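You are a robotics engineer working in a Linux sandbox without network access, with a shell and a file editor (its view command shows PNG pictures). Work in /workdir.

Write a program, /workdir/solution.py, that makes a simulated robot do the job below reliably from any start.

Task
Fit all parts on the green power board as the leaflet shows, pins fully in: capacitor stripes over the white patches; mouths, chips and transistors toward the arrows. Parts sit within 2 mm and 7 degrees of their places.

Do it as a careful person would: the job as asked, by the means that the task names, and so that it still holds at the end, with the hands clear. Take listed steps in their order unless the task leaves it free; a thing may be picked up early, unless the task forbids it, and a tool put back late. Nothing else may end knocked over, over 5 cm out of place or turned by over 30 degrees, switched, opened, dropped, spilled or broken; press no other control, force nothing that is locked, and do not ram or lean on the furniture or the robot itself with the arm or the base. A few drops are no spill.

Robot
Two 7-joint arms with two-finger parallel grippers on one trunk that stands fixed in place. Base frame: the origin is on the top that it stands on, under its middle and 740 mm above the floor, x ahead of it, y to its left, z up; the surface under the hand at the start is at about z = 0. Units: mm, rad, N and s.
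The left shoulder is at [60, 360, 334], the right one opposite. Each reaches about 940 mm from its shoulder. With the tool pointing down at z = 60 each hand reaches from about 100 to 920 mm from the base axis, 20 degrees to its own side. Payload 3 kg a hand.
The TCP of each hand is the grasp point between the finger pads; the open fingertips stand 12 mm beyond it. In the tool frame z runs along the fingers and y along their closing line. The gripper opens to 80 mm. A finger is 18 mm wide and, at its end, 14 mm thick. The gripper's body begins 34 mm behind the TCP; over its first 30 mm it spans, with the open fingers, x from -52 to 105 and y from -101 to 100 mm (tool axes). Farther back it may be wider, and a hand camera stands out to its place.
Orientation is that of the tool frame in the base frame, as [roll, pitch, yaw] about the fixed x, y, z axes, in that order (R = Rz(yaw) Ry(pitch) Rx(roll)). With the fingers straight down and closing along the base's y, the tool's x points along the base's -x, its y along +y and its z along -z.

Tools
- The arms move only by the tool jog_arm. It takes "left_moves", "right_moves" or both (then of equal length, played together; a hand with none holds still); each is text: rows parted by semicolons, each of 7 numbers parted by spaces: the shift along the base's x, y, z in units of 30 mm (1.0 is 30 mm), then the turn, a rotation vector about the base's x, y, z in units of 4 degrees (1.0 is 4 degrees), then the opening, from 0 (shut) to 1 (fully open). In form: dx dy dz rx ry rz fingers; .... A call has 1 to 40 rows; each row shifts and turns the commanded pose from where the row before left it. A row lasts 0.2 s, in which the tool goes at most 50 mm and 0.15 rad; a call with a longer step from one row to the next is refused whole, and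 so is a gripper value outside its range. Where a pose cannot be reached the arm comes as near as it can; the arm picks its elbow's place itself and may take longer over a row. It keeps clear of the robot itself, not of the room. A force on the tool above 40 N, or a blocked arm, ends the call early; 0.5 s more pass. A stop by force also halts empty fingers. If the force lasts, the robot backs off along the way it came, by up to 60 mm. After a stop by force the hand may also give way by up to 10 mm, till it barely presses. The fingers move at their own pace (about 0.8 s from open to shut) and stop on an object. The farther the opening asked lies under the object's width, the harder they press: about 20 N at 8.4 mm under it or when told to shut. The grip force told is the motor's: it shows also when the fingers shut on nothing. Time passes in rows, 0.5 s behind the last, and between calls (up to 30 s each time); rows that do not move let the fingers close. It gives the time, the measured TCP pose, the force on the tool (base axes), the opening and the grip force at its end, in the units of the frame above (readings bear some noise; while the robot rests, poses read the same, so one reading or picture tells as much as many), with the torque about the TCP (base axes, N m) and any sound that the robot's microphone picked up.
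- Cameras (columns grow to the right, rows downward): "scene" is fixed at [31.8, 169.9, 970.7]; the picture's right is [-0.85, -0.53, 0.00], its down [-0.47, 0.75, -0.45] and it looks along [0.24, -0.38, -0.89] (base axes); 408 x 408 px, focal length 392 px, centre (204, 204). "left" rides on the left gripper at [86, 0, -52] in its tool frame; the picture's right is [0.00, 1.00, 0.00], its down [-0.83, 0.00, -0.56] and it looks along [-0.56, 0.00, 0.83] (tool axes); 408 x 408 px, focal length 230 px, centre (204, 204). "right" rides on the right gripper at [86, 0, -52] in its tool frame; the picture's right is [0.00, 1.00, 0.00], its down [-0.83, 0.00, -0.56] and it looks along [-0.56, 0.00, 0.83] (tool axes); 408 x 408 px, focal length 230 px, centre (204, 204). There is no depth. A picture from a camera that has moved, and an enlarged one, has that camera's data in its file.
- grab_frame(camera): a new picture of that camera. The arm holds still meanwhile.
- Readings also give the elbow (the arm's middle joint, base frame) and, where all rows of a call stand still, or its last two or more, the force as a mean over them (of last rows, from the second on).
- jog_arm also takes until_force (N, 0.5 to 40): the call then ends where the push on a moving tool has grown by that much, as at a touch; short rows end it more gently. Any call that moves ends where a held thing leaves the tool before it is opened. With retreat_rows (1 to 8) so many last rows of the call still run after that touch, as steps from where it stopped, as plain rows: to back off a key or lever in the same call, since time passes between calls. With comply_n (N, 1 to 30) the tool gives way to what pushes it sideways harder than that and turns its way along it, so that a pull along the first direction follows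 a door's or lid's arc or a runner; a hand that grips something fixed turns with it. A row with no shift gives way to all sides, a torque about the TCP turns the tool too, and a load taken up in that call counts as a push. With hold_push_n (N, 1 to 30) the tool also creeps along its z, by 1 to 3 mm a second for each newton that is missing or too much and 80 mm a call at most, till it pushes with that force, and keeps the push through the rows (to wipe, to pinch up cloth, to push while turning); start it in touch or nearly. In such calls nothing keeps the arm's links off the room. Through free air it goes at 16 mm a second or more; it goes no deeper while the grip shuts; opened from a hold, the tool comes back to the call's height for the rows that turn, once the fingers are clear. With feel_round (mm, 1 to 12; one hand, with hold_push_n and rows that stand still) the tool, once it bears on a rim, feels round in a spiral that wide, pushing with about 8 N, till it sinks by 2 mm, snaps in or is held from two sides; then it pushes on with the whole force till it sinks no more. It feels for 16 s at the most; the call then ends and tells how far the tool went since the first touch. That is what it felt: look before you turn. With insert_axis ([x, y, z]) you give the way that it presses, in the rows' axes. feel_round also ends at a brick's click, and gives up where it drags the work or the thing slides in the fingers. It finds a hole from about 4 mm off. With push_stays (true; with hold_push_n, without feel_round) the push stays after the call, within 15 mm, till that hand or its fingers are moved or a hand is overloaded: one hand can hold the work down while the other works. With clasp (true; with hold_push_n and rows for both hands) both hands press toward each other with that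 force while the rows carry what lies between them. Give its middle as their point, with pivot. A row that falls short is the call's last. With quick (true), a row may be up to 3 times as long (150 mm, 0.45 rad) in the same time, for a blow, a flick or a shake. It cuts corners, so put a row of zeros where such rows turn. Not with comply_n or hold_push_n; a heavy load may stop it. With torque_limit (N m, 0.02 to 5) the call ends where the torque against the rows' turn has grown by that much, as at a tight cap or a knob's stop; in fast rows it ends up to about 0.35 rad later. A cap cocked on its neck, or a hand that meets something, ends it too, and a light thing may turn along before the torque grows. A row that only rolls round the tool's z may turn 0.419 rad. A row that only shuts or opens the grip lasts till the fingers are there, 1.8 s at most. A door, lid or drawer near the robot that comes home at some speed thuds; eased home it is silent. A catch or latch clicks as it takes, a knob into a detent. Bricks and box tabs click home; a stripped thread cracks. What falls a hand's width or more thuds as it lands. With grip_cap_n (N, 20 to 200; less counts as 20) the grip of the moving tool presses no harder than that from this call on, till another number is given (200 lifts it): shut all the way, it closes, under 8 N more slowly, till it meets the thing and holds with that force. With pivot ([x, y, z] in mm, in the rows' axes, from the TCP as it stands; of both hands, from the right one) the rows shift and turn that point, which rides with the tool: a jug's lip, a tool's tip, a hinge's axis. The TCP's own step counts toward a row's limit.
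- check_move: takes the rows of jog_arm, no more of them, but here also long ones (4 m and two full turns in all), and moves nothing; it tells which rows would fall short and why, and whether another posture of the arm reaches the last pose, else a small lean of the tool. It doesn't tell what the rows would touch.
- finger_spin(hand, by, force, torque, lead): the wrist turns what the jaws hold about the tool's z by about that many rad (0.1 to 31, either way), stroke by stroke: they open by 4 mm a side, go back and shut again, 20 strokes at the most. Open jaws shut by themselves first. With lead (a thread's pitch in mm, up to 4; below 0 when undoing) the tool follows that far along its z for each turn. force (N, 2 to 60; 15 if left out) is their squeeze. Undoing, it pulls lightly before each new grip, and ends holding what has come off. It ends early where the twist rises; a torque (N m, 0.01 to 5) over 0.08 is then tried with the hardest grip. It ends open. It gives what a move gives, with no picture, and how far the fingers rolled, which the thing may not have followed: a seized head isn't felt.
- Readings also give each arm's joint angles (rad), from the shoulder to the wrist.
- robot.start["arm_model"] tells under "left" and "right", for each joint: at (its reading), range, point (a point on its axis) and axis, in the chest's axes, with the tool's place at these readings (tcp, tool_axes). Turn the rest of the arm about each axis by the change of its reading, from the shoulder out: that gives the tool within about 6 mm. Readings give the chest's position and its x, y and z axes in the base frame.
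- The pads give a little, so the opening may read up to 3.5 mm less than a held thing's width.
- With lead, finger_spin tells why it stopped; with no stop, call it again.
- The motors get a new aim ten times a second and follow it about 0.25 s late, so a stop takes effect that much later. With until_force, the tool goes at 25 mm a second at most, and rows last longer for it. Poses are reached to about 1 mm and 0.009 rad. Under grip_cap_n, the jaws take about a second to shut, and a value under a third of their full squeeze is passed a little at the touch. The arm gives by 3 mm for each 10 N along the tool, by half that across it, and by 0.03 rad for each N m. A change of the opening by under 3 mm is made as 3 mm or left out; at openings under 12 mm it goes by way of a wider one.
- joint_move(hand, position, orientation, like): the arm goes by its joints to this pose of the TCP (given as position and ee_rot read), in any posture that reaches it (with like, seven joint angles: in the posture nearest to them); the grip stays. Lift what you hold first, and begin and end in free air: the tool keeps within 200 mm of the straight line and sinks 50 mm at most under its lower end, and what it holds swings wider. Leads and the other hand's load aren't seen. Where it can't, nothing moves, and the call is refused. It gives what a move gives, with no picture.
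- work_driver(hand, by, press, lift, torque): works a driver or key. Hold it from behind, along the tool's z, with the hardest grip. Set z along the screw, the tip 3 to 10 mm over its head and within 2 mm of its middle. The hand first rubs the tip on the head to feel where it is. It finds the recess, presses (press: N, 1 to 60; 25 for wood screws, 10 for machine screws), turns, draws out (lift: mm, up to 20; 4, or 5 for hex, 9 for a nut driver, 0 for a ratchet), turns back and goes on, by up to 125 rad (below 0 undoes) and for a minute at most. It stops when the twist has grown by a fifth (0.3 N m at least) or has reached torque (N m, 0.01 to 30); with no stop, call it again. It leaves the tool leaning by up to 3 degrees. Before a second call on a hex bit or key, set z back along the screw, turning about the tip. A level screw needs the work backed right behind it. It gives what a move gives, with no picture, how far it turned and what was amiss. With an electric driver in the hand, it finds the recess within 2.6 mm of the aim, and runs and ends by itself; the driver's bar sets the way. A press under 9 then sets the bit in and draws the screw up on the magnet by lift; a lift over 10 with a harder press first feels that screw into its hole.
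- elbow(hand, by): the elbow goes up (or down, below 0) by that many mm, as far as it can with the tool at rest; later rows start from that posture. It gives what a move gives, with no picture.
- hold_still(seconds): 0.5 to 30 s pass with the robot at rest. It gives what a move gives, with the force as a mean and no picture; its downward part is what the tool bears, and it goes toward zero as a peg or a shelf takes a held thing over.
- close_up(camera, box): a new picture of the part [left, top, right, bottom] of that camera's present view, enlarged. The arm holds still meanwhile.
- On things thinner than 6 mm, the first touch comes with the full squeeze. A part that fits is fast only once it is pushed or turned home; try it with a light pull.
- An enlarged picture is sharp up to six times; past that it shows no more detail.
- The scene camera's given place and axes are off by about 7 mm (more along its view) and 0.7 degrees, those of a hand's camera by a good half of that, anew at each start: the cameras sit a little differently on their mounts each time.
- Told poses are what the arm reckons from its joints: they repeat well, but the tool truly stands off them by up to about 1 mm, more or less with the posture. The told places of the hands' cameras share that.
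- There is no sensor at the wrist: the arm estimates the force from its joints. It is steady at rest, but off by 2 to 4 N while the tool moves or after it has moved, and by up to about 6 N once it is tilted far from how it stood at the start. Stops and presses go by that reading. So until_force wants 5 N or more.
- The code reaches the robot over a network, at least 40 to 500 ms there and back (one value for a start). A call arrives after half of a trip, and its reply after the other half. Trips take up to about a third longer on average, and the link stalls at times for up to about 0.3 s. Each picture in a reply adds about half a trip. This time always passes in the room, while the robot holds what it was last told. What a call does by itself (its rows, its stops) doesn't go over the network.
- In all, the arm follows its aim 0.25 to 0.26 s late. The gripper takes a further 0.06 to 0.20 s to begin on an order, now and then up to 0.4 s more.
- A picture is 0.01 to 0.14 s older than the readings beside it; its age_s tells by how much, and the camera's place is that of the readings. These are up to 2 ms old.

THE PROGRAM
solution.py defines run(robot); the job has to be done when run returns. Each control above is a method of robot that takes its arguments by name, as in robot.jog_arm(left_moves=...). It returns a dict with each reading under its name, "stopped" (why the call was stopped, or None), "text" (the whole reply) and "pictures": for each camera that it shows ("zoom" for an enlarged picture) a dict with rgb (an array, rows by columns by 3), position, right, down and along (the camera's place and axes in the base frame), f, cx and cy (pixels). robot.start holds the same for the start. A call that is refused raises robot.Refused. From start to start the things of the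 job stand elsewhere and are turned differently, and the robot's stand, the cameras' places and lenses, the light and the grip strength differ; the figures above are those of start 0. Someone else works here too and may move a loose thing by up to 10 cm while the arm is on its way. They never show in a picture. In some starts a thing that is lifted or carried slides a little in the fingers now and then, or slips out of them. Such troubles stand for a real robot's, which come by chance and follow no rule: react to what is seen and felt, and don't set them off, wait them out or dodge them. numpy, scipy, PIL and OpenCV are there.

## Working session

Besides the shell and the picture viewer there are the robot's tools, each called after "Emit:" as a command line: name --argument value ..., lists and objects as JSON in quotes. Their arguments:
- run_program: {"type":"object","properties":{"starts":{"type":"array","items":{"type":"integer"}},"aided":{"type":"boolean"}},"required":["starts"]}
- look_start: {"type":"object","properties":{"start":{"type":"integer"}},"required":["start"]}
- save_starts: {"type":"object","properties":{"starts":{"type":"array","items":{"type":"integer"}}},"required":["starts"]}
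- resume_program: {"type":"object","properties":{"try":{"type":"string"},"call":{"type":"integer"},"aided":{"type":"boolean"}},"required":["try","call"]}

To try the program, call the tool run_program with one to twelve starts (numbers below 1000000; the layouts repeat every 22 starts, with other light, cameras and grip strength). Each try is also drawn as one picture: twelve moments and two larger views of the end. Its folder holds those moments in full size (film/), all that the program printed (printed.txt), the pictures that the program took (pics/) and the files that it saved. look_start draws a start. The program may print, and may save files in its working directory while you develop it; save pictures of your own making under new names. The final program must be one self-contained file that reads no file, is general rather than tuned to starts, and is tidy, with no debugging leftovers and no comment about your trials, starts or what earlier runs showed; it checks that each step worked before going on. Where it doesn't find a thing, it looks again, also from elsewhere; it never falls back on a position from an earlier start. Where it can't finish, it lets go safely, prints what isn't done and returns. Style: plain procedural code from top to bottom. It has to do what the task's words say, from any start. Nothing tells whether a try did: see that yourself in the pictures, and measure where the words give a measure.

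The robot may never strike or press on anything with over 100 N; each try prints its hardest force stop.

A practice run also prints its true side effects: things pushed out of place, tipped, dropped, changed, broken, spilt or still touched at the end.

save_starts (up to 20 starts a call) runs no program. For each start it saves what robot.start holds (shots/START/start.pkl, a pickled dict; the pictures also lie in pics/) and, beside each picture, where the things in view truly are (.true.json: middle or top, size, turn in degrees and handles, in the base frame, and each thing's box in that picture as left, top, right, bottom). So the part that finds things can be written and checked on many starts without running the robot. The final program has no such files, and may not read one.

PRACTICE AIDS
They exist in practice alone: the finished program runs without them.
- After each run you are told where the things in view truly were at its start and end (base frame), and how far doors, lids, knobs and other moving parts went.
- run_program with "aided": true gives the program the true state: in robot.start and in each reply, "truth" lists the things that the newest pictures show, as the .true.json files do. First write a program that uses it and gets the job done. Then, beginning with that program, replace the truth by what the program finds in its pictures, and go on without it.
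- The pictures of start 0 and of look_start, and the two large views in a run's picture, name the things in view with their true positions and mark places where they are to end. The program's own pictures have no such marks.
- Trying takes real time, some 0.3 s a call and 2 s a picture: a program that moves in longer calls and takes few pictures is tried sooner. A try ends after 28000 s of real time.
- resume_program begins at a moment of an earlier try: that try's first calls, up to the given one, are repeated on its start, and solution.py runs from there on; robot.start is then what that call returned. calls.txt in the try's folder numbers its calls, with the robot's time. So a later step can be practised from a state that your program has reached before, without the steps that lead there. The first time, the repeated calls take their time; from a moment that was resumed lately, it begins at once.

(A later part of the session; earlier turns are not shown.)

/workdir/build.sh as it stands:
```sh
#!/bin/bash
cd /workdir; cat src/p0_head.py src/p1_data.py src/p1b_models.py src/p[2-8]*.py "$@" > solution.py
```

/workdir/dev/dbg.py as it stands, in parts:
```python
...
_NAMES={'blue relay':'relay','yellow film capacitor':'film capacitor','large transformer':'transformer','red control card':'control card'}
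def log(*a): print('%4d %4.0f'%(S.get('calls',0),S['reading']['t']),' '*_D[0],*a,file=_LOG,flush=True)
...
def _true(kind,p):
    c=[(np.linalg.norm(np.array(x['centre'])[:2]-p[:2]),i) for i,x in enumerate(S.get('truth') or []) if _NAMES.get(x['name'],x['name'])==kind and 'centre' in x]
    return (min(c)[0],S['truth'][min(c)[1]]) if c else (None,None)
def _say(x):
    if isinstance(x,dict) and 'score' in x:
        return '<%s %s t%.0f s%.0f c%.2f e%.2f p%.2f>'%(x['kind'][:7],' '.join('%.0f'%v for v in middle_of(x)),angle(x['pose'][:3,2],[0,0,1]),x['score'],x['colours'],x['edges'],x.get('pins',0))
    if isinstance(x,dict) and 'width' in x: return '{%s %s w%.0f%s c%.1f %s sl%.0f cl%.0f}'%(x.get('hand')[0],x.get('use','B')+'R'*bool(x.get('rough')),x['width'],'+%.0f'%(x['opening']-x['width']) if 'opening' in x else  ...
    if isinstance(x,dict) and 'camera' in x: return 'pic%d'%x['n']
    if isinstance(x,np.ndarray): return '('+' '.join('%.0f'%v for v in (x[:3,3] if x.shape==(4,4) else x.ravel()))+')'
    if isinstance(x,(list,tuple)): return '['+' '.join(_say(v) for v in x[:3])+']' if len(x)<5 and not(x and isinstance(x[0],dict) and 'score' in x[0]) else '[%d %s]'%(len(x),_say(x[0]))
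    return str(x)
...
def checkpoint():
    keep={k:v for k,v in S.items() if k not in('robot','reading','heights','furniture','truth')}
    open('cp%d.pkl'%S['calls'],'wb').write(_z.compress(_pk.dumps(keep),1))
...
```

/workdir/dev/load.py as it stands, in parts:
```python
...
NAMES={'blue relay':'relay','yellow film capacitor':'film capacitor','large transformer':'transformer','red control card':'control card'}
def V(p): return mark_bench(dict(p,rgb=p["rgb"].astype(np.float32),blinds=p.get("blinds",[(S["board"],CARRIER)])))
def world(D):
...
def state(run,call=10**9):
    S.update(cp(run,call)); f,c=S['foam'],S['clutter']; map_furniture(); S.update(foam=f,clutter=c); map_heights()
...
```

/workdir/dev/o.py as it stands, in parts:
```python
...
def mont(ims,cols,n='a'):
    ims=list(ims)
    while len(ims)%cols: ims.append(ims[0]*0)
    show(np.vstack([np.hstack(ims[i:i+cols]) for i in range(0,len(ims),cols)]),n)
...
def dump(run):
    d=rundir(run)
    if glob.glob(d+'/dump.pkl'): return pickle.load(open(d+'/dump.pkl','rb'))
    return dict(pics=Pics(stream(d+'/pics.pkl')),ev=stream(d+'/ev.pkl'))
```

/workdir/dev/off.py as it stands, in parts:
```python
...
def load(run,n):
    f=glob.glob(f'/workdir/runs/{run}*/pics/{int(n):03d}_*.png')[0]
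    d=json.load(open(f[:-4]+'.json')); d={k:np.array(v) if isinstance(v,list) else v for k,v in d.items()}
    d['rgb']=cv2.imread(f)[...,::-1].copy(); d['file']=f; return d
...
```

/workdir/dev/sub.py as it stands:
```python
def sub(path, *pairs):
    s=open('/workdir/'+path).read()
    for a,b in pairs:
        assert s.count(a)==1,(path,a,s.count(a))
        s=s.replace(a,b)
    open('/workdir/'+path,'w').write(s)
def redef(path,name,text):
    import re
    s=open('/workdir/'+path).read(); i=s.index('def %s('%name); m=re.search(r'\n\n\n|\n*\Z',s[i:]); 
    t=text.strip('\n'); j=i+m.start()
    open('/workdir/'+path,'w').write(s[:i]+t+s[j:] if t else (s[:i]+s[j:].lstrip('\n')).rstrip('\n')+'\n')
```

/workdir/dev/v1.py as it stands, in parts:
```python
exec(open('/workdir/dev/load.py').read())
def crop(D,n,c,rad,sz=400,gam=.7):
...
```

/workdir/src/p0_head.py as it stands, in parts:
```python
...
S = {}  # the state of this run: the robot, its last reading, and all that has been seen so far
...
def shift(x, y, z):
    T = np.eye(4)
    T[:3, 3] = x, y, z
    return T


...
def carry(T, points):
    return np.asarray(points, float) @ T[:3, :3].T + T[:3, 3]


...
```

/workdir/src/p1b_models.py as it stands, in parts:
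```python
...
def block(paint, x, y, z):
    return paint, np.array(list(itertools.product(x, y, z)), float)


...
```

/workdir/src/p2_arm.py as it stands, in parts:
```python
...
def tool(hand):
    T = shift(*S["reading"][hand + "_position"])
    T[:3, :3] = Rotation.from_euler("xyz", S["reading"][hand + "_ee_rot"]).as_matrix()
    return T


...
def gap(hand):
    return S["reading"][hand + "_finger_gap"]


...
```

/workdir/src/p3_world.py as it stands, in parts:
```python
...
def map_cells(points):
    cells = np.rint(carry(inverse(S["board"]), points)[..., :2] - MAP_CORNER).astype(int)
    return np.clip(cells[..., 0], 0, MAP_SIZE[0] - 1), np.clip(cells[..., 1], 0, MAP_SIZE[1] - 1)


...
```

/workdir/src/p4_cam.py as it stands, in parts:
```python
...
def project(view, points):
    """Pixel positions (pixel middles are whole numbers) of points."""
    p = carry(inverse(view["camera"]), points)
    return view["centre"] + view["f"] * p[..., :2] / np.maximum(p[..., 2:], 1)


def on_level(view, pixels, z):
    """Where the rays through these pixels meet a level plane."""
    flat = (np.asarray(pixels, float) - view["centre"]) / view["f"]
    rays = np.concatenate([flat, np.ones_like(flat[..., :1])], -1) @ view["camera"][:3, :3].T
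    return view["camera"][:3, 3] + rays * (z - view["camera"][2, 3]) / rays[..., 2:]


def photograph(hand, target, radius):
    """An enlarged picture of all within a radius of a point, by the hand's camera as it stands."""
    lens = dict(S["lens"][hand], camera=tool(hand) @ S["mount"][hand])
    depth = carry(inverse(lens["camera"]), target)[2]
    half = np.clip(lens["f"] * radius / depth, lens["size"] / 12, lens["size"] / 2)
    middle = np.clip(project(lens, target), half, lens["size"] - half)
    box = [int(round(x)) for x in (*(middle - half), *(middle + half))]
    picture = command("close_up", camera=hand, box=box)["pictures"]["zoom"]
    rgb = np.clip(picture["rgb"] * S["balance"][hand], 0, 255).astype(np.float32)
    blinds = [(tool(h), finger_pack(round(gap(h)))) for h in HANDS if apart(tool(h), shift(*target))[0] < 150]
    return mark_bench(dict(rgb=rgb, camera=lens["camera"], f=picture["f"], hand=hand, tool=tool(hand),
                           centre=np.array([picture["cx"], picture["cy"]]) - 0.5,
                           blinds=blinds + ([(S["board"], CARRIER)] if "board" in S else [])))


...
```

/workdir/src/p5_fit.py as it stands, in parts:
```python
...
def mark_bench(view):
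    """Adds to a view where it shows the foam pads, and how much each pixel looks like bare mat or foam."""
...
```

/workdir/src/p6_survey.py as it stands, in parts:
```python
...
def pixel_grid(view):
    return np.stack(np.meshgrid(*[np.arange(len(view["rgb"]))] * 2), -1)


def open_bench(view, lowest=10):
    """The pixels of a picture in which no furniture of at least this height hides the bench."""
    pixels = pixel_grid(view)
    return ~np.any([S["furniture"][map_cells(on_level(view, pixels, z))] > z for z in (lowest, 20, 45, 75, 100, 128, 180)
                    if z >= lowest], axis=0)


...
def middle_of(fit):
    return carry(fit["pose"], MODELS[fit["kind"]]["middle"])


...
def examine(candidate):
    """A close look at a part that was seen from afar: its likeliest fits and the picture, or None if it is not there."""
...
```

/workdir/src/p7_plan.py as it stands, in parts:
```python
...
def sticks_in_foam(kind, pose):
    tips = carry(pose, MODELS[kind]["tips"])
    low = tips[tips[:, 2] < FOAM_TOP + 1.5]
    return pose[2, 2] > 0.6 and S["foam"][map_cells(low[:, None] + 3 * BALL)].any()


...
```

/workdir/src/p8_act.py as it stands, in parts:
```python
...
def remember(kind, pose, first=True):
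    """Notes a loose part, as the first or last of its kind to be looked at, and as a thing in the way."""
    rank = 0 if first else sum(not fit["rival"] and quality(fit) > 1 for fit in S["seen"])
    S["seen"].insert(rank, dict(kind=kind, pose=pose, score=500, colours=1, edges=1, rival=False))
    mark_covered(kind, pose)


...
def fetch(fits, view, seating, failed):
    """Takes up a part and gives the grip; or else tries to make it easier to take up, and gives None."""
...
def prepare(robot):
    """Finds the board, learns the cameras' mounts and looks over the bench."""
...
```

View /workdir/v/a.png

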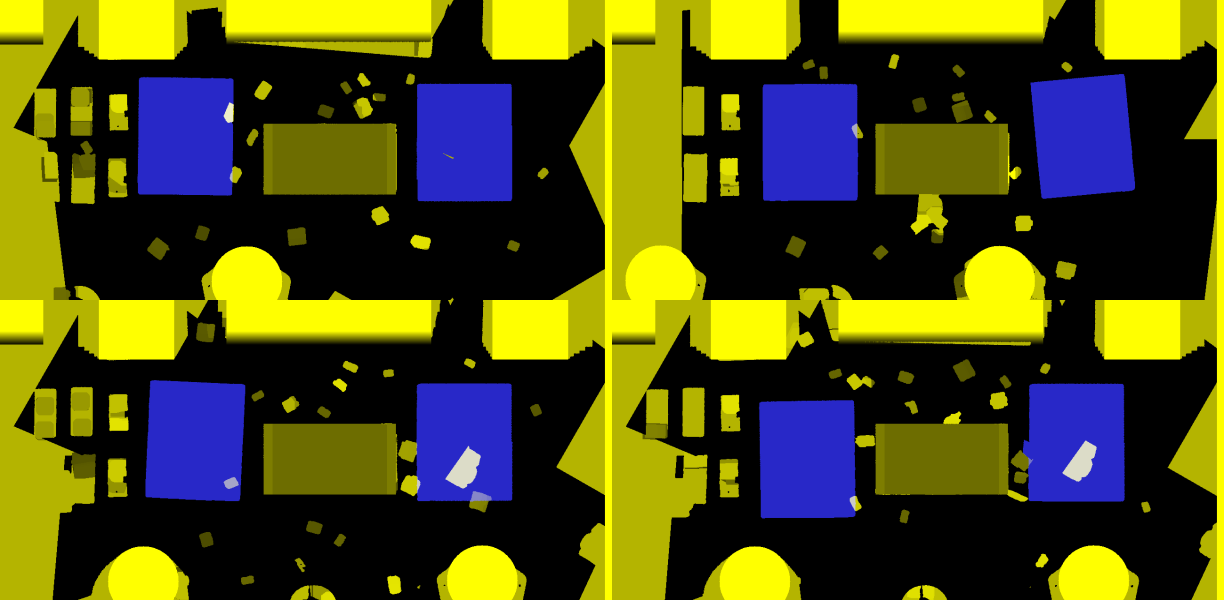

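```bash
cd /workdir; cat > /tmp/ed.py <<'E'
exec(open('/workdir/dev/sub.py').read())
redef('src/p6_survey.py','open_bench','''
def open_bench(view):
    """The pixels of a picture in which neither furniture nor the hand's own fingers hide the bench."""
    pixels, fingers = pixel_grid(view), np.zeros(view["bare"].shape, np.uint8)
    for side in (1, -1):
        boxes = [(-13, 13, -3, 21, -15, 15), (-16, 16, 5, 55, -40, -15)]
        corners = np.vstack([block("black", b[0:2], b[2:4], b[4:6])[1] for b in boxes]) + [0, view["gap"] / 2, 0]
        outline = np.rint(project(view, carry(view["tool"], corners * [1, side, 1]))).astype(np.int32)
        cv2.fillConvexPoly(fingers, cv2.convexHull(outline), 1)
    hidden = [S["furniture"][map_cells(on_level(view, pixels, z))] > z for z in (10, 20, 45, 75, 100, 128, 180)]
    return ~np.any(hidden, axis=0) & (fingers == 0)
''')
sub('src/p4_cam.py',('hand=hand, tool=tool(hand),','hand=hand, tool=tool(hand), gap=gap(hand),'))
sub('dev/load.py',('mark_bench(dict(p,','mark_bench(dict(p,gap=p["gaps"][p["hand"]],'))
E
python3 /tmp/ed.py; cat > dev/e4.py <<'E'
K=[('fuse holder',265,-494),('relay',446,174),('green terminal',276,-229),('small capacitor',405,-323),('ring choke',284,-339),('relay',381,-60),('orange terminal',396,-502),('green terminal',266,170),('transformer',260,-207),('drum inductor',318,-426),('transformer',451,-636),('fuse holder',257,-155),('small capacitor',302,320),('ring choke',225,144),('large capacitor',264,329)]
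def run(robot):
    T0=[x for x in robot.start['truth'] if 'centre' in x]
    prepare(robot)
    try:
        for kind,x,y in K:
            if not any(_NAMES.get(t['name'],t['name'])==kind and np.hypot(t['centre'][0]-x,t['centre'][1]-y)<2 for t in T0): continue
            c=dict(kind=kind,pose=shift(x,y,8),score=1,colours=0,edges=0); failed=[]; log('=====',_say(c)); S['K']=c
            for k in range(4):
                found=examine(c)
                if not found or not sticks_in_foam(kind,found[0][0]['pose']):
                    if found: remember(kind,found[0][0]['pose'],False)
                    log('RESULT',kind,'tries',k,'free' if found else 'unseen'); break
                checkpoint(); S['K']=found[0][0]; fetch(*found,[],failed); c=dict(found[0][0]); S['seen']=[f for f in S['seen'] if f['score']!=500]
            else: log('RESULT',kind,'STUCK')
    except Exception: log(_tb.format_exc()); print(_tb.format_exc()[-500:])
    checkpoint()
_lean=lean_on
def lean_on(h,T,o):
    r=_lean(h,T,o); R=S['reading']; photograph(h,carry(tool(h),[0,0,10]),60); d,x=_true(S['K']['kind'],middle_of(S['K']))
    log('L %.0f/%.1f g%.0f F%s'%(o,gap(h),R[h+'_grip_force'],np.round(R[h+'_wrist_force']).astype(int)),'t%d d%.0f'%(x['tilt'],d) if x else '');return r
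E
cat > dev/x3.py <<'E'
exec(open('/workdir/dev/load.py').read())
state('021_start13',0); D=dump('021_start13'); ims=[]
for n in range(10,18):
    v=V(D['pics'][n]); ims.append(cv2.resize(v['rgb']*(.55+.6*open_bench(v))[...,None],(306,306)))
mont(ims,4)
E
python3 dev/x3.py; ./build.sh dev/dbg.py dev/e4.py
```

```text
(no output)
```

View /workdir/v/a.png

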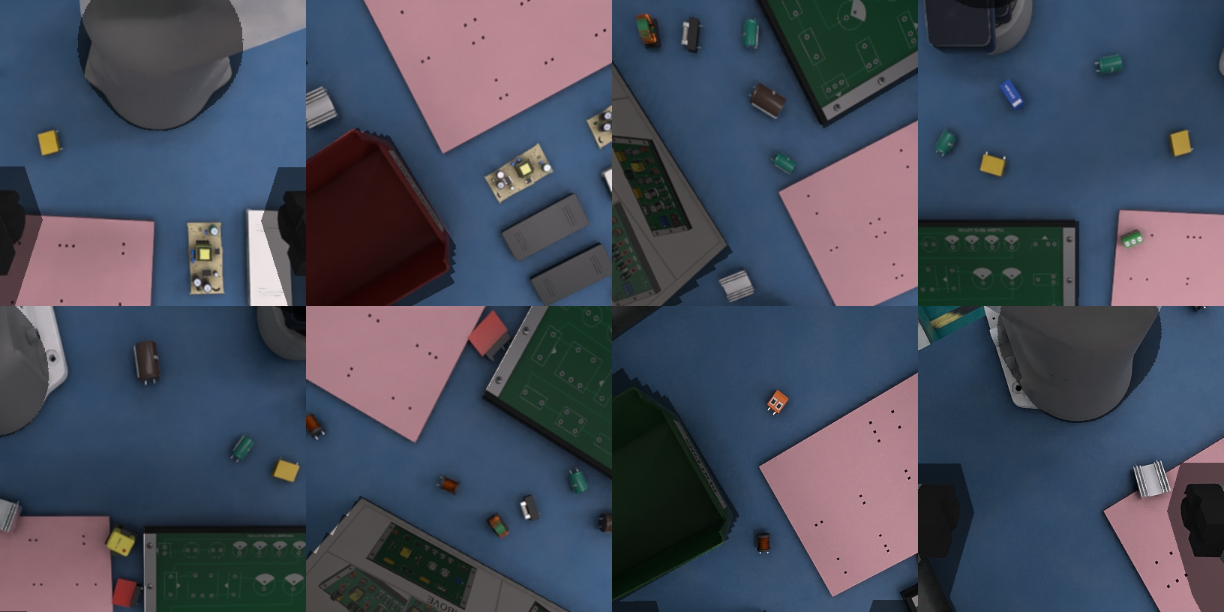

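```bash
cd /workdir; ls; wc -l src/*.py solution.py; cat dev/e4.py; cat build.sh
```

```text
build.sh
dev
pics
runs
shots
solution.py
src
src_old1
src_old2
start0
v
    82 src/p0_head.py
    57 src/p1_data.py
   160 src/p1b_models.py
   113 src/p2_arm.py
   247 src/p3_world.py
   206 src/p4_cam.py
   267 src/p5_fit.py
   194 src/p6_survey.py
   330 src/p7_plan.py
   441 src/p8_act.py
  2212 solution.py
  4309 total
K=[('fuse holder',265,-494),('relay',446,174),('green terminal',276,-229),('small capacitor',405,-323),('ring choke',284,-339),('relay',381,-60),('orange terminal',396,-502),('green terminal',266,170),('transformer',260,-207),('drum inductor',318,-426),('transformer',451,-636),('fuse holder',257,-155),('small capacitor',302,320),('ring choke',225,144),('large capacitor',264,329)]
def run(robot):
    T0=[x for x in robot.start['truth'] if 'centre' in x]
    prepare(robot)
    try:
        for kind,x,y in K:
            if not any(_NAMES.get(t['name'],t['name'])==kind and np.hypot(t['centre'][0]-x,t['centre'][1]-y)<2 for t in T0): continue
            c=dict(kind=kind,pose=shift(x,y,8),score=1,colours=0,edges=0); failed=[]; log('=====',_say(c)); S['K']=c
            for k in range(4):
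                found=examine(c)
                if not found or not sticks_in_foam(kind,found[0][0]['pose']):
                    if found: remember(kind,found[0][0]['pose'],False)
                    log('RESULT',kind,'tries',k,'free' if found else 'unseen'); break
                checkpoint(); S['K']=found[0][0]; fetch(*found,[],failed); c=dict(found[0][0]); S['seen']=[f for f in S['seen'] if f['score']!=500]
            else: log('RESULT',kind,'STUCK')
    except Exception: log(_tb.format_exc()); print(_tb.format_exc()[-500:])
    checkpoint()
_lean=lean_on
def lean_on(h,T,o):
    r=_lean(h,T,o); R=S['reading']; photograph(h,carry(tool(h),[0,0,10]),60); d,x=_true(S['K']['kind'],middle_of(S['K']))
    log('L %.0f/%.1f g%.0f F%s'%(o,gap(h),R[h+'_grip_force'],np.round(R[h+'_wrist_force']).astype(int)),'t%d d%.0f'%(x['tilt'],d) if x else '');return r
#!/bin/bash
cd /workdir; cat src/p0_head.py src/p1_data.py src/p1b_models.py src/p[2-8]*.py "$@" > solution.py
```

Emit:
run_program --starts '[4,5,10,13,14,16,18,20]' --aided true

```text
start 4: the program ran to its end; ended at 236 s after 107 calls; force stops 2, the hardest at 40 N; side effects: none; picture: runs/022_start4/film.png
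truly, at the start (base frame, mm): fuse holder middle [265.0, -494.0, 15.0], turned 112.0 degrees; yellow film capacitor middle [168.0, -129.0, 6.0], turned -38.0 degrees; yellow film capacitor middle [496.0, 246.0, 6.0], turned 34.0 degrees; blue relay middle [446.0, 174.0, 17.0], turned -113.0 degrees; green terminal middle [330.0, 271.0, 7.0], turned -14.0 degrees; orange terminal middle [312.0, -306.0, 7.0], turned 179.0 degrees; drum inductor middle [445.0, -184.0, 9.0], turned -166.0 degrees; drum inductor middle [605.0, -396.0, 9.0], turned -1.0 degrees; small capacitor middle [480.0, -559.0, 8.0], turned 14.0 degrees; small capacitor middle [136.0, 227.0, 8.0], turned -82.0 degrees; small capacitor middle [145.0, 82.0, 8.0], turned 7.0 degrees; ring choke middle [139.0, 149.0, 17.0], turned 88.0 degrees; large transformer middle [489.0, -283.0, 18.0], turned 152.0 degrees; red control card middle [320.0, -531.0, 10.0], turned -76.0 degrees; large capacitor middle [267.0, 11.0, 20.0], turned 73.0 degrees; large capacitor middle [503.0, -220.0, 13.0], turned -77.0 degrees
truly, at the end (base frame, mm): yellow film capacitor middle [168.0, -129.0, 6.0], turned -38.0 degrees; yellow film capacitor middle [496.0, 246.0, 6.0], turned 34.0 degrees; blue relay middle [446.0, 174.0, 17.0], turned -113.0 degrees; green terminal middle [330.0, 271.0, 7.0], turned -14.0 degrees; drum inductor middle [445.0, -184.0, 9.0], turned -166.0 degrees; drum inductor middle [605.0, -396.0, 9.0], turned -1.0 degrees; small capacitor middle [480.0, -559.0, 8.0], turned 14.0 degrees; small capacitor middle [136.0, 227.0, 8.0], turned -82.0 degrees; small capacitor middle [404.0, -44.0, 15.0], turned 22.0 degrees; small capacitor middle [145.0, 82.0, 8.0], turned 7.0 degrees; ring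 choke middle [139.0, 149.0, 17.0], turned 88.0 degrees; large transformer middle [489.0, -283.0, 18.0], turned 152.0 degrees; red control card middle [320.0, -531.0, 10.0], turned -76.0 degrees; large capacitor middle [267.0, 11.0, 20.0], turned 73.0 degrees; large capacitor middle [503.0, -220.0, 13.0], turned -77.0 degrees; heat sink middle [513.0, -74.0, 7.0], turned 175.0 degrees

start 5: the program ran to its end; ended at 210 s after 139 calls; force stops 0; side effects: none; picture: runs/022_start5/film.png
truly, at the start (base frame, mm): fuse holder middle [489.0, -610.0, 6.0], turned -143.0 degrees; yellow film capacitor middle [420.0, -528.0, 6.0], turned -110.0 degrees; blue relay middle [332.0, -370.0, 13.0], turned -42.0 degrees; green terminal middle [276.0, -229.0, 16.0], turned -91.0 degrees; orange terminal middle [136.0, -925.0, 7.0], turned 158.0 degrees; drum inductor middle [287.0, -987.0, 9.0], turned -134.0 degrees; drum inductor middle [492.0, -709.0, 9.0], turned -106.0 degrees; small capacitor middle [452.0, -645.0, 8.0], turned -7.0 degrees; small capacitor middle [474.0, -572.0, 8.0], turned 121.0 degrees; small capacitor middle [344.0, -22.0, 8.0], turned 123.0 degrees; small capacitor middle [405.0, -323.0, 19.0], turned -26.0 degrees; ring choke middle [284.0, -339.0, 19.0], turned -29.0 degrees; large transformer middle [199.0, -646.0, 18.0], turned 112.0 degrees; red control card middle [431.0, -610.0, 4.0], turned -154.0 degrees; large capacitor middle [465.0, -394.0, 13.0], turned -133.0 degrees; large capacitor middle [141.0, -737.0, 13.0], turned -16.0 degrees
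truly, at the end (base frame, mm): fuse holder middle [489.0, -610.0, 6.0], turned -143.0 degrees; yellow film capacitor middle [420.0, -528.0, 6.0], turned -110.0 degrees; yellow film capacitor middle [163.0, -265.0, 6.0], turned -18.0 degrees; blue relay middle [377.0, -350.0, 7.0], turned -9.0 degrees; green terminal middle [292.0, -228.0, 15.0], turned -90.0 degrees; orange terminal middle [136.0, -925.0, 7.0], turned 158.0 degrees; drum inductor middle [287.0, -987.0, 9.0], turned -134.0 degrees; drum inductor middle [492.0, -709.0, 9.0], turned -106.0 degrees; small capacitor middle [452.0, -645.0, 8.0], turned -7.0 degrees; small capacitor middle [474.0, -572.0, 8.0], turned 121.0 degrees; small capacitor middle [344.0, -22.0, 8.0], turned 123.0 degrees; small capacitor middle [406.0, -321.0, 19.0], turned -26.0 degrees; ring choke middle [290.0, -313.0, 16.0], turned 7.0 degrees; large transformer middle [199.0, -646.0, 18.0], turned 112.0 degrees; red control card middle [431.0, -610.0, 4.0], turned -154.0 degrees; large capacitor middle [465.0, -394.0, 13.0], turned -133.0 degrees

start 10: the program ran to its end; ended at 302 s after 224 calls; force stops 2, the hardest at 40 N; side effects: none; picture: runs/022_start10/film.png
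truly, at the start (base frame, mm): fuse holder middle [412.0, -339.0, 9.0], turned 44.0 degrees; yellow film capacitor middle [156.0, -225.0, 6.0], turned -3.0 degrees; yellow film capacitor middle [436.0, -190.0, 6.0], turned -162.0 degrees; blue relay middle [381.0, -60.0, 16.0], turned -152.0 degrees; green terminal middle [122.0, -105.0, 7.0], turned 134.0 degrees; orange terminal middle [396.0, -502.0, 16.0], turned -85.0 degrees; drum inductor middle [295.0, -394.0, 12.0], turned -168.0 degrees; drum inductor middle [518.0, -502.0, 9.0], turned -42.0 degrees; small capacitor middle [453.0, -270.0, 8.0], turned 12.0 degrees; small capacitor middle [521.0, 47.0, 8.0], turned -162.0 degrees; small capacitor middle [509.0, -270.0, 8.0], turned -47.0 degrees; small capacitor middle [501.0, 14.0, 8.0], turned -87.0 degrees; ring choke middle [527.0, -135.0, 17.0], turned 163.0 degrees; large transformer middle [182.0, -409.0, 18.0], turned 90.0 degrees; large capacitor middle [176.0, -188.0, 13.0], turned 41.0 degrees; large capacitor middle [187.0, -235.0, 13.0], turned -37.0 degrees
truly, at the end (base frame, mm): fuse holder middle [412.0, -339.0, 9.0], turned 44.0 degrees; yellow film capacitor middle [436.0, -190.0, 6.0], turned -162.0 degrees; orange terminal middle [397.0, -506.0, 16.0], turned -86.0 degrees; drum inductor middle [295.0, -394.0, 12.0], turned -168.0 degrees; drum inductor middle [518.0, -502.0, 9.0], turned -42.0 degrees; small capacitor middle [453.0, -270.0, 8.0], turned 12.0 degrees; small capacitor middle [521.0, 47.0, 8.0], turned -162.0 degrees; small capacitor middle [509.0, -270.0, 8.0], turned -47.0 degrees; small capacitor middle [501.0, 14.0, 8.0], turned -87.0 degrees; ring choke middle [527.0, -135.0, 17.0], turned 163.0 degrees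; large transformer middle [182.0, -409.0, 18.0], turned 90.0 degrees; heat sink middle [424.0, -279.0, 7.0], turned -70.0 degrees; pink parts carrier middle [370.0, -538.0, 4.0], turned -86.0 degrees; parts bin middle [650.0, -660.0, 63.0], turned -92.0 degrees; leaflet middle [669.0, -240.0, 133.0], turned -90.0 degrees

start 13: the program ran to its end; ended at 235 s after 184 calls; force stops 0; side effects: none; picture: runs/022_start13/film.png
truly, at the start (base frame, mm): fuse holder middle [477.0, -59.0, 6.0], turned -129.0 degrees; yellow film capacitor middle [173.0, -3.0, 6.0], turned 73.0 degrees; yellow film capacitor middle [148.0, 228.0, 6.0], turned 16.0 degrees; blue relay middle [96.0, 27.0, 13.0], turned -147.0 degrees; green terminal middle [266.0, 170.0, 16.0], turned -68.0 degrees; orange terminal middle [425.0, -475.0, 7.0], turned 113.0 degrees; drum inductor middle [503.0, -164.0, 9.0], turned -173.0 degrees; drum inductor middle [523.0, -335.0, 9.0], turned -27.0 degrees; small capacitor middle [419.0, -28.0, 8.0], turned 141.0 degrees; small capacitor middle [457.0, 114.0, 8.0], turned -148.0 degrees; small capacitor middle [63.0, 136.0, 8.0], turned -171.0 degrees; small capacitor middle [149.0, -60.0, 8.0], turned -124.0 degrees; ring choke middle [516.0, -83.0, 17.0], turned -114.0 degrees; large transformer middle [260.0, -207.0, 20.0], turned 152.0 degrees; red control card middle [338.0, -201.0, 7.0], turned -17.0 degrees; large capacitor middle [439.0, 43.0, 13.0], turned -149.0 degrees
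truly, at the end (base frame, mm): fuse holder middle [477.0, -59.0, 6.0], turned -129.0 degrees; orange terminal middle [425.0, -475.0, 7.0], turned 113.0 degrees; drum inductor middle [503.0, -164.0, 9.0], turned -173.0 degrees; drum inductor middle [523.0, -335.0, 9.0], turned -27.0 degrees; small capacitor middle [419.0, -28.0, 8.0], turned 141.0 degrees; small capacitor middle [457.0, 114.0, 8.0], turned -148.0 degrees; small capacitor middle [63.0, 136.0, 8.0], turned -171.0 degrees; ring choke middle [516.0, -83.0, 17.0], turned -114.0 degrees; large transformer middle [271.0, -208.0, 21.0], turned 118.0 degrees; red control card middle [339.0, -201.0, 7.0], turned -16.0 degrees; large capacitor middle [439.0, 43.0, 13.0], turned -149.0 degrees; large capacitor middle [57.0, -172.0, 13.0], turned 101.0 degrees; heat sink middle [592.0, 225.0, 7.0], turned -97.0 degrees; heat sink middle [226.0, -355.0, 13.0], turned 72.0 degrees; pink parts carrier middle [355.0, -323.0, 4.0], turned -90.0 degrees

start 14: the program ran to its end; ended at 195 s after 110 calls; force stops 2, the hardest at 40 N; side effects: none; picture: runs/022_start14/film.png
truly, at the start (base frame, mm): fuse holder middle [242.0, -715.0, 6.0], turned -131.0 degrees; yellow film capacitor middle [120.0, -154.0, 6.0], turned 25.0 degrees; yellow film capacitor middle [515.0, -243.0, 6.0], turned 46.0 degrees; blue relay middle [165.0, -101.0, 13.0], turned -91.0 degrees; green terminal middle [457.0, -105.0, 7.0], turned 177.0 degrees; orange terminal middle [346.0, -407.0, 7.0], turned 89.0 degrees; drum inductor middle [318.0, -426.0, 17.0], turned 180.0 degrees; drum inductor middle [430.0, -386.0, 9.0], turned -40.0 degrees; small capacitor middle [430.0, -258.0, 8.0], turned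 -150.0 degrees; small capacitor middle [470.0, -59.0, 8.0], turned 178.0 degrees; small capacitor middle [151.0, -182.0, 8.0], turned 5.0 degrees; small capacitor middle [436.0, -164.0, 8.0], turned -128.0 degrees; ring choke middle [473.0, -180.0, 17.0], turned -144.0 degrees; large transformer middle [451.0, -636.0, 21.0], turned 30.0 degrees; large capacitor middle [73.0, -112.0, 13.0], turned -60.0 degrees; large capacitor middle [516.0, -584.0, 12.0], turned 83.0 degrees
truly, at the end (base frame, mm): fuse holder middle [242.0, -715.0, 6.0], turned -131.0 degrees; yellow film capacitor middle [120.0, -154.0, 6.0], turned 25.0 degrees; yellow film capacitor middle [515.0, -243.0, 6.0], turned 46.0 degrees; blue relay middle [165.0, -101.0, 13.0], turned -91.0 degrees; green terminal middle [457.0, -105.0, 7.0], turned 177.0 degrees; orange terminal middle [346.0, -407.0, 7.0], turned 89.0 degrees; drum inductor middle [318.0, -426.0, 17.0], turned 180.0 degrees; drum inductor middle [430.0, -386.0, 9.0], turned -40.0 degrees; small capacitor middle [430.0, -258.0, 8.0], turned -150.0 degrees; small capacitor middle [470.0, -59.0, 8.0], turned 178.0 degrees; small capacitor middle [151.0, -182.0, 8.0], turned 5.0 degrees; small capacitor middle [436.0, -164.0, 8.0], turned -128.0 degrees; ring choke middle [473.0, -180.0, 17.0], turned -144.0 degrees; large transformer middle [460.0, -637.0, 21.0], turned 61.0 degrees; large capacitor middle [73.0, -112.0, 13.0], turned -60.0 degrees; large capacitor middle [516.0, -584.0, 12.0], turned 83.0 degrees

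start 16: the program ran to its end; ended at 123 s after 54 calls; force stops 0; side effects: none; picture: runs/022_start16/film.png
truly, at the start (base frame, mm): fuse holder middle [257.0, -155.0, 14.0], turned 99.0 degrees; yellow film capacitor middle [165.0, 157.0, 6.0], turned 121.0 degrees; yellow film capacitor middle [213.0, 382.0, 14.0], turned 102.0 degrees; blue relay middle [527.0, 43.0, 13.0], turned 179.0 degrees; green terminal middle [487.0, 160.0, 7.0], turned 153.0 degrees; orange terminal middle [143.0, 6.0, 7.0], turned 179.0 degrees; drum inductor middle [129.0, -64.0, 9.0], turned 142.0 degrees; drum inductor middle [442.0, 98.0, 9.0], turned -117.0 degrees; small capacitor middle [431.0, -45.0, 8.0], turned 148.0 degrees; small capacitor middle [193.0, 200.0, 8.0], turned -101.0 degrees; small capacitor middle [462.0, 214.0, 8.0], turned 128.0 degrees; small capacitor middle [302.0, 320.0, 18.0], turned 0.0 degrees; ring choke middle [529.0, 94.0, 17.0], turned -75.0 degrees; large transformer middle [427.0, -355.0, 18.0], turned -82.0 degrees; red control card middle [516.0, -80.0, 4.0], turned 129.0 degrees; large capacitor middle [144.0, 112.0, 13.0], turned 6.0 degrees
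truly, at the end (base frame, mm): yellow film capacitor middle [165.0, 157.0, 6.0], turned 121.0 degrees; yellow film capacitor middle [213.0, 382.0, 14.0], turned 102.0 degrees; blue relay middle [527.0, 43.0, 13.0], turned 179.0 degrees; green terminal middle [487.0, 160.0, 7.0], turned 153.0 degrees; orange terminal middle [143.0, 6.0, 7.0], turned 179.0 degrees; drum inductor middle [129.0, -64.0, 9.0], turned 142.0 degrees; drum inductor middle [442.0, 98.0, 9.0], turned -117.0 degrees; small capacitor middle [431.0, -45.0, 8.0], turned 148.0 degrees; small capacitor middle [193.0, 200.0, 8.0], turned -101.0 degrees; small capacitor middle [462.0, 214.0, 8.0], turned 128.0 degrees; small capacitor middle [302.0, 320.0, 18.0], turned 0.0 degrees; ring choke middle [529.0, 94.0, 17.0], turned -75.0 degrees; red control card middle [516.0, -80.0, 4.0], turned 129.0 degrees; large capacitor middle [144.0, 112.0, 13.0], turned 6.0 degrees; large capacitor middle [155.0, -146.0, 13.0], turned -127.0 degrees; heat sink middle [205.0, 437.0, 11.0], turned 84.0 degrees

start 18: the program ran to its end; ended at 154 s after 89 calls; force stops 1, the hardest at 40 N; side effects: none; picture: runs/022_start18/film.png
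truly, at the start (base frame, mm): fuse holder middle [104.0, -248.0, 6.0], turned 150.0 degrees; yellow film capacitor middle [575.0, 251.0, 6.0], turned 119.0 degrees; yellow film capacitor middle [485.0, 149.0, 6.0], turned 38.0 degrees; blue relay middle [431.0, 23.0, 13.0], turned -162.0 degrees; green terminal middle [493.0, 39.0, 7.0], turned -111.0 degrees; orange terminal middle [280.0, -207.0, 7.0], turned -9.0 degrees; drum inductor middle [514.0, -258.0, 9.0], turned 63.0 degrees; drum inductor middle [219.0, -469.0, 9.0], turned 107.0 degrees; small capacitor middle [487.0, -172.0, 8.0], turned 124.0 degrees; small capacitor middle [485.0, 116.0, 8.0], turned 147.0 degrees; small capacitor middle [197.0, 42.0, 8.0], turned -96.0 degrees; small capacitor middle [503.0, 190.0, 8.0], turned -161.0 degrees; ring choke middle [225.0, 144.0, 20.0], turned 29.0 degrees; large transformer middle [446.0, -159.0, 18.0], turned -79.0 degrees; red control card middle [238.0, -196.0, 20.0], turned 68.0 degrees; large capacitor middle [360.0, 125.0, 12.0], turned -179.0 degrees
truly, at the end (base frame, mm): fuse holder middle [104.0, -248.0, 6.0], turned 150.0 degrees; yellow film capacitor middle [575.0, 251.0, 6.0], turned 119.0 degrees; yellow film capacitor middle [485.0, 149.0, 6.0], turned 38.0 degrees; blue relay middle [431.0, 23.0, 13.0], turned -162.0 degrees; green terminal middle [493.0, 39.0, 7.0], turned -111.0 degrees; orange terminal middle [280.0, -207.0, 7.0], turned -9.0 degrees; drum inductor middle [514.0, -258.0, 9.0], turned 63.0 degrees; drum inductor middle [219.0, -469.0, 9.0], turned 107.0 degrees; small capacitor middle [487.0, -172.0, 8.0], turned 124.0 degrees; small capacitor middle [485.0, 116.0, 8.0], turned 147.0 degrees; small capacitor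 middle [197.0, 42.0, 8.0], turned -96.0 degrees; small capacitor middle [503.0, 190.0, 8.0], turned -161.0 degrees; ring choke middle [225.0, 145.0, 20.0], turned 29.0 degrees; large transformer middle [446.0, -159.0, 18.0], turned -79.0 degrees; red control card middle [238.0, -196.0, 20.0], turned 68.0 degrees; large capacitor middle [360.0, 125.0, 12.0], turned -179.0 degrees

start 20: the program ran to its end; ended at 189 s after 92 calls; force stops 0; side effects: none; picture: runs/022_start20/film.png
truly, at the start (base frame, mm): fuse holder middle [440.0, -29.0, 6.0], turned 65.0 degrees; yellow film capacitor middle [444.0, -85.0, 6.0], turned 154.0 degrees; yellow film capacitor middle [144.0, 252.0, 6.0], turned -171.0 degrees; blue relay middle [531.0, 71.0, 13.0], turned 95.0 degrees; green terminal middle [539.0, 231.0, 7.0], turned -147.0 degrees; orange terminal middle [144.0, -125.0, 7.0], turned -108.0 degrees; drum inductor middle [530.0, -341.0, 9.0], turned 102.0 degrees; drum inductor middle [300.0, -444.0, 9.0], turned -79.0 degrees; small capacitor middle [158.0, -166.0, 8.0], turned -117.0 degrees; small capacitor middle [218.0, 351.0, 8.0], turned -22.0 degrees; small capacitor middle [531.0, 20.0, 8.0], turned 92.0 degrees; small capacitor middle [171.0, 196.0, 8.0], turned 125.0 degrees; ring choke middle [179.0, 78.0, 17.0], turned -24.0 degrees; large transformer middle [427.0, -190.0, 18.0], turned 30.0 degrees; red control card middle [437.0, 81.0, 4.0], turned -169.0 degrees; large capacitor middle [264.0, 329.0, 24.0], turned -93.0 degrees
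truly, at the end (base frame, mm): fuse holder middle [440.0, -29.0, 6.0], turned 65.0 degrees; yellow film capacitor middle [444.0, -85.0, 6.0], turned 154.0 degrees; yellow film capacitor middle [144.0, 252.0, 6.0], turned -171.0 degrees; blue relay middle [531.0, 71.0, 13.0], turned 95.0 degrees; green terminal middle [539.0, 231.0, 7.0], turned -147.0 degrees; drum inductor middle [530.0, -341.0, 9.0], turned 102.0 degrees; drum inductor middle [300.0, -444.0, 9.0], turned -79.0 degrees; small capacitor middle [218.0, 351.0, 8.0], turned -22.0 degrees; small capacitor middle [531.0, 20.0, 8.0], turned 92.0 degrees; small capacitor middle [171.0, 196.0, 8.0], turned 125.0 degrees; ring choke middle [179.0, 78.0, 17.0], turned -24.0 degrees; large transformer middle [427.0, -190.0, 18.0], turned 30.0 degrees; red control card middle [437.0, 81.0, 4.0], turned -169.0 degrees; large capacitor middle [252.0, 301.0, 20.0], turned 4.0 degrees; large capacitor middle [526.0, -189.0, 13.0], turned -163.0 degrees; heat sink middle [502.0, -47.0, 7.0], turned 161.0 degrees
```

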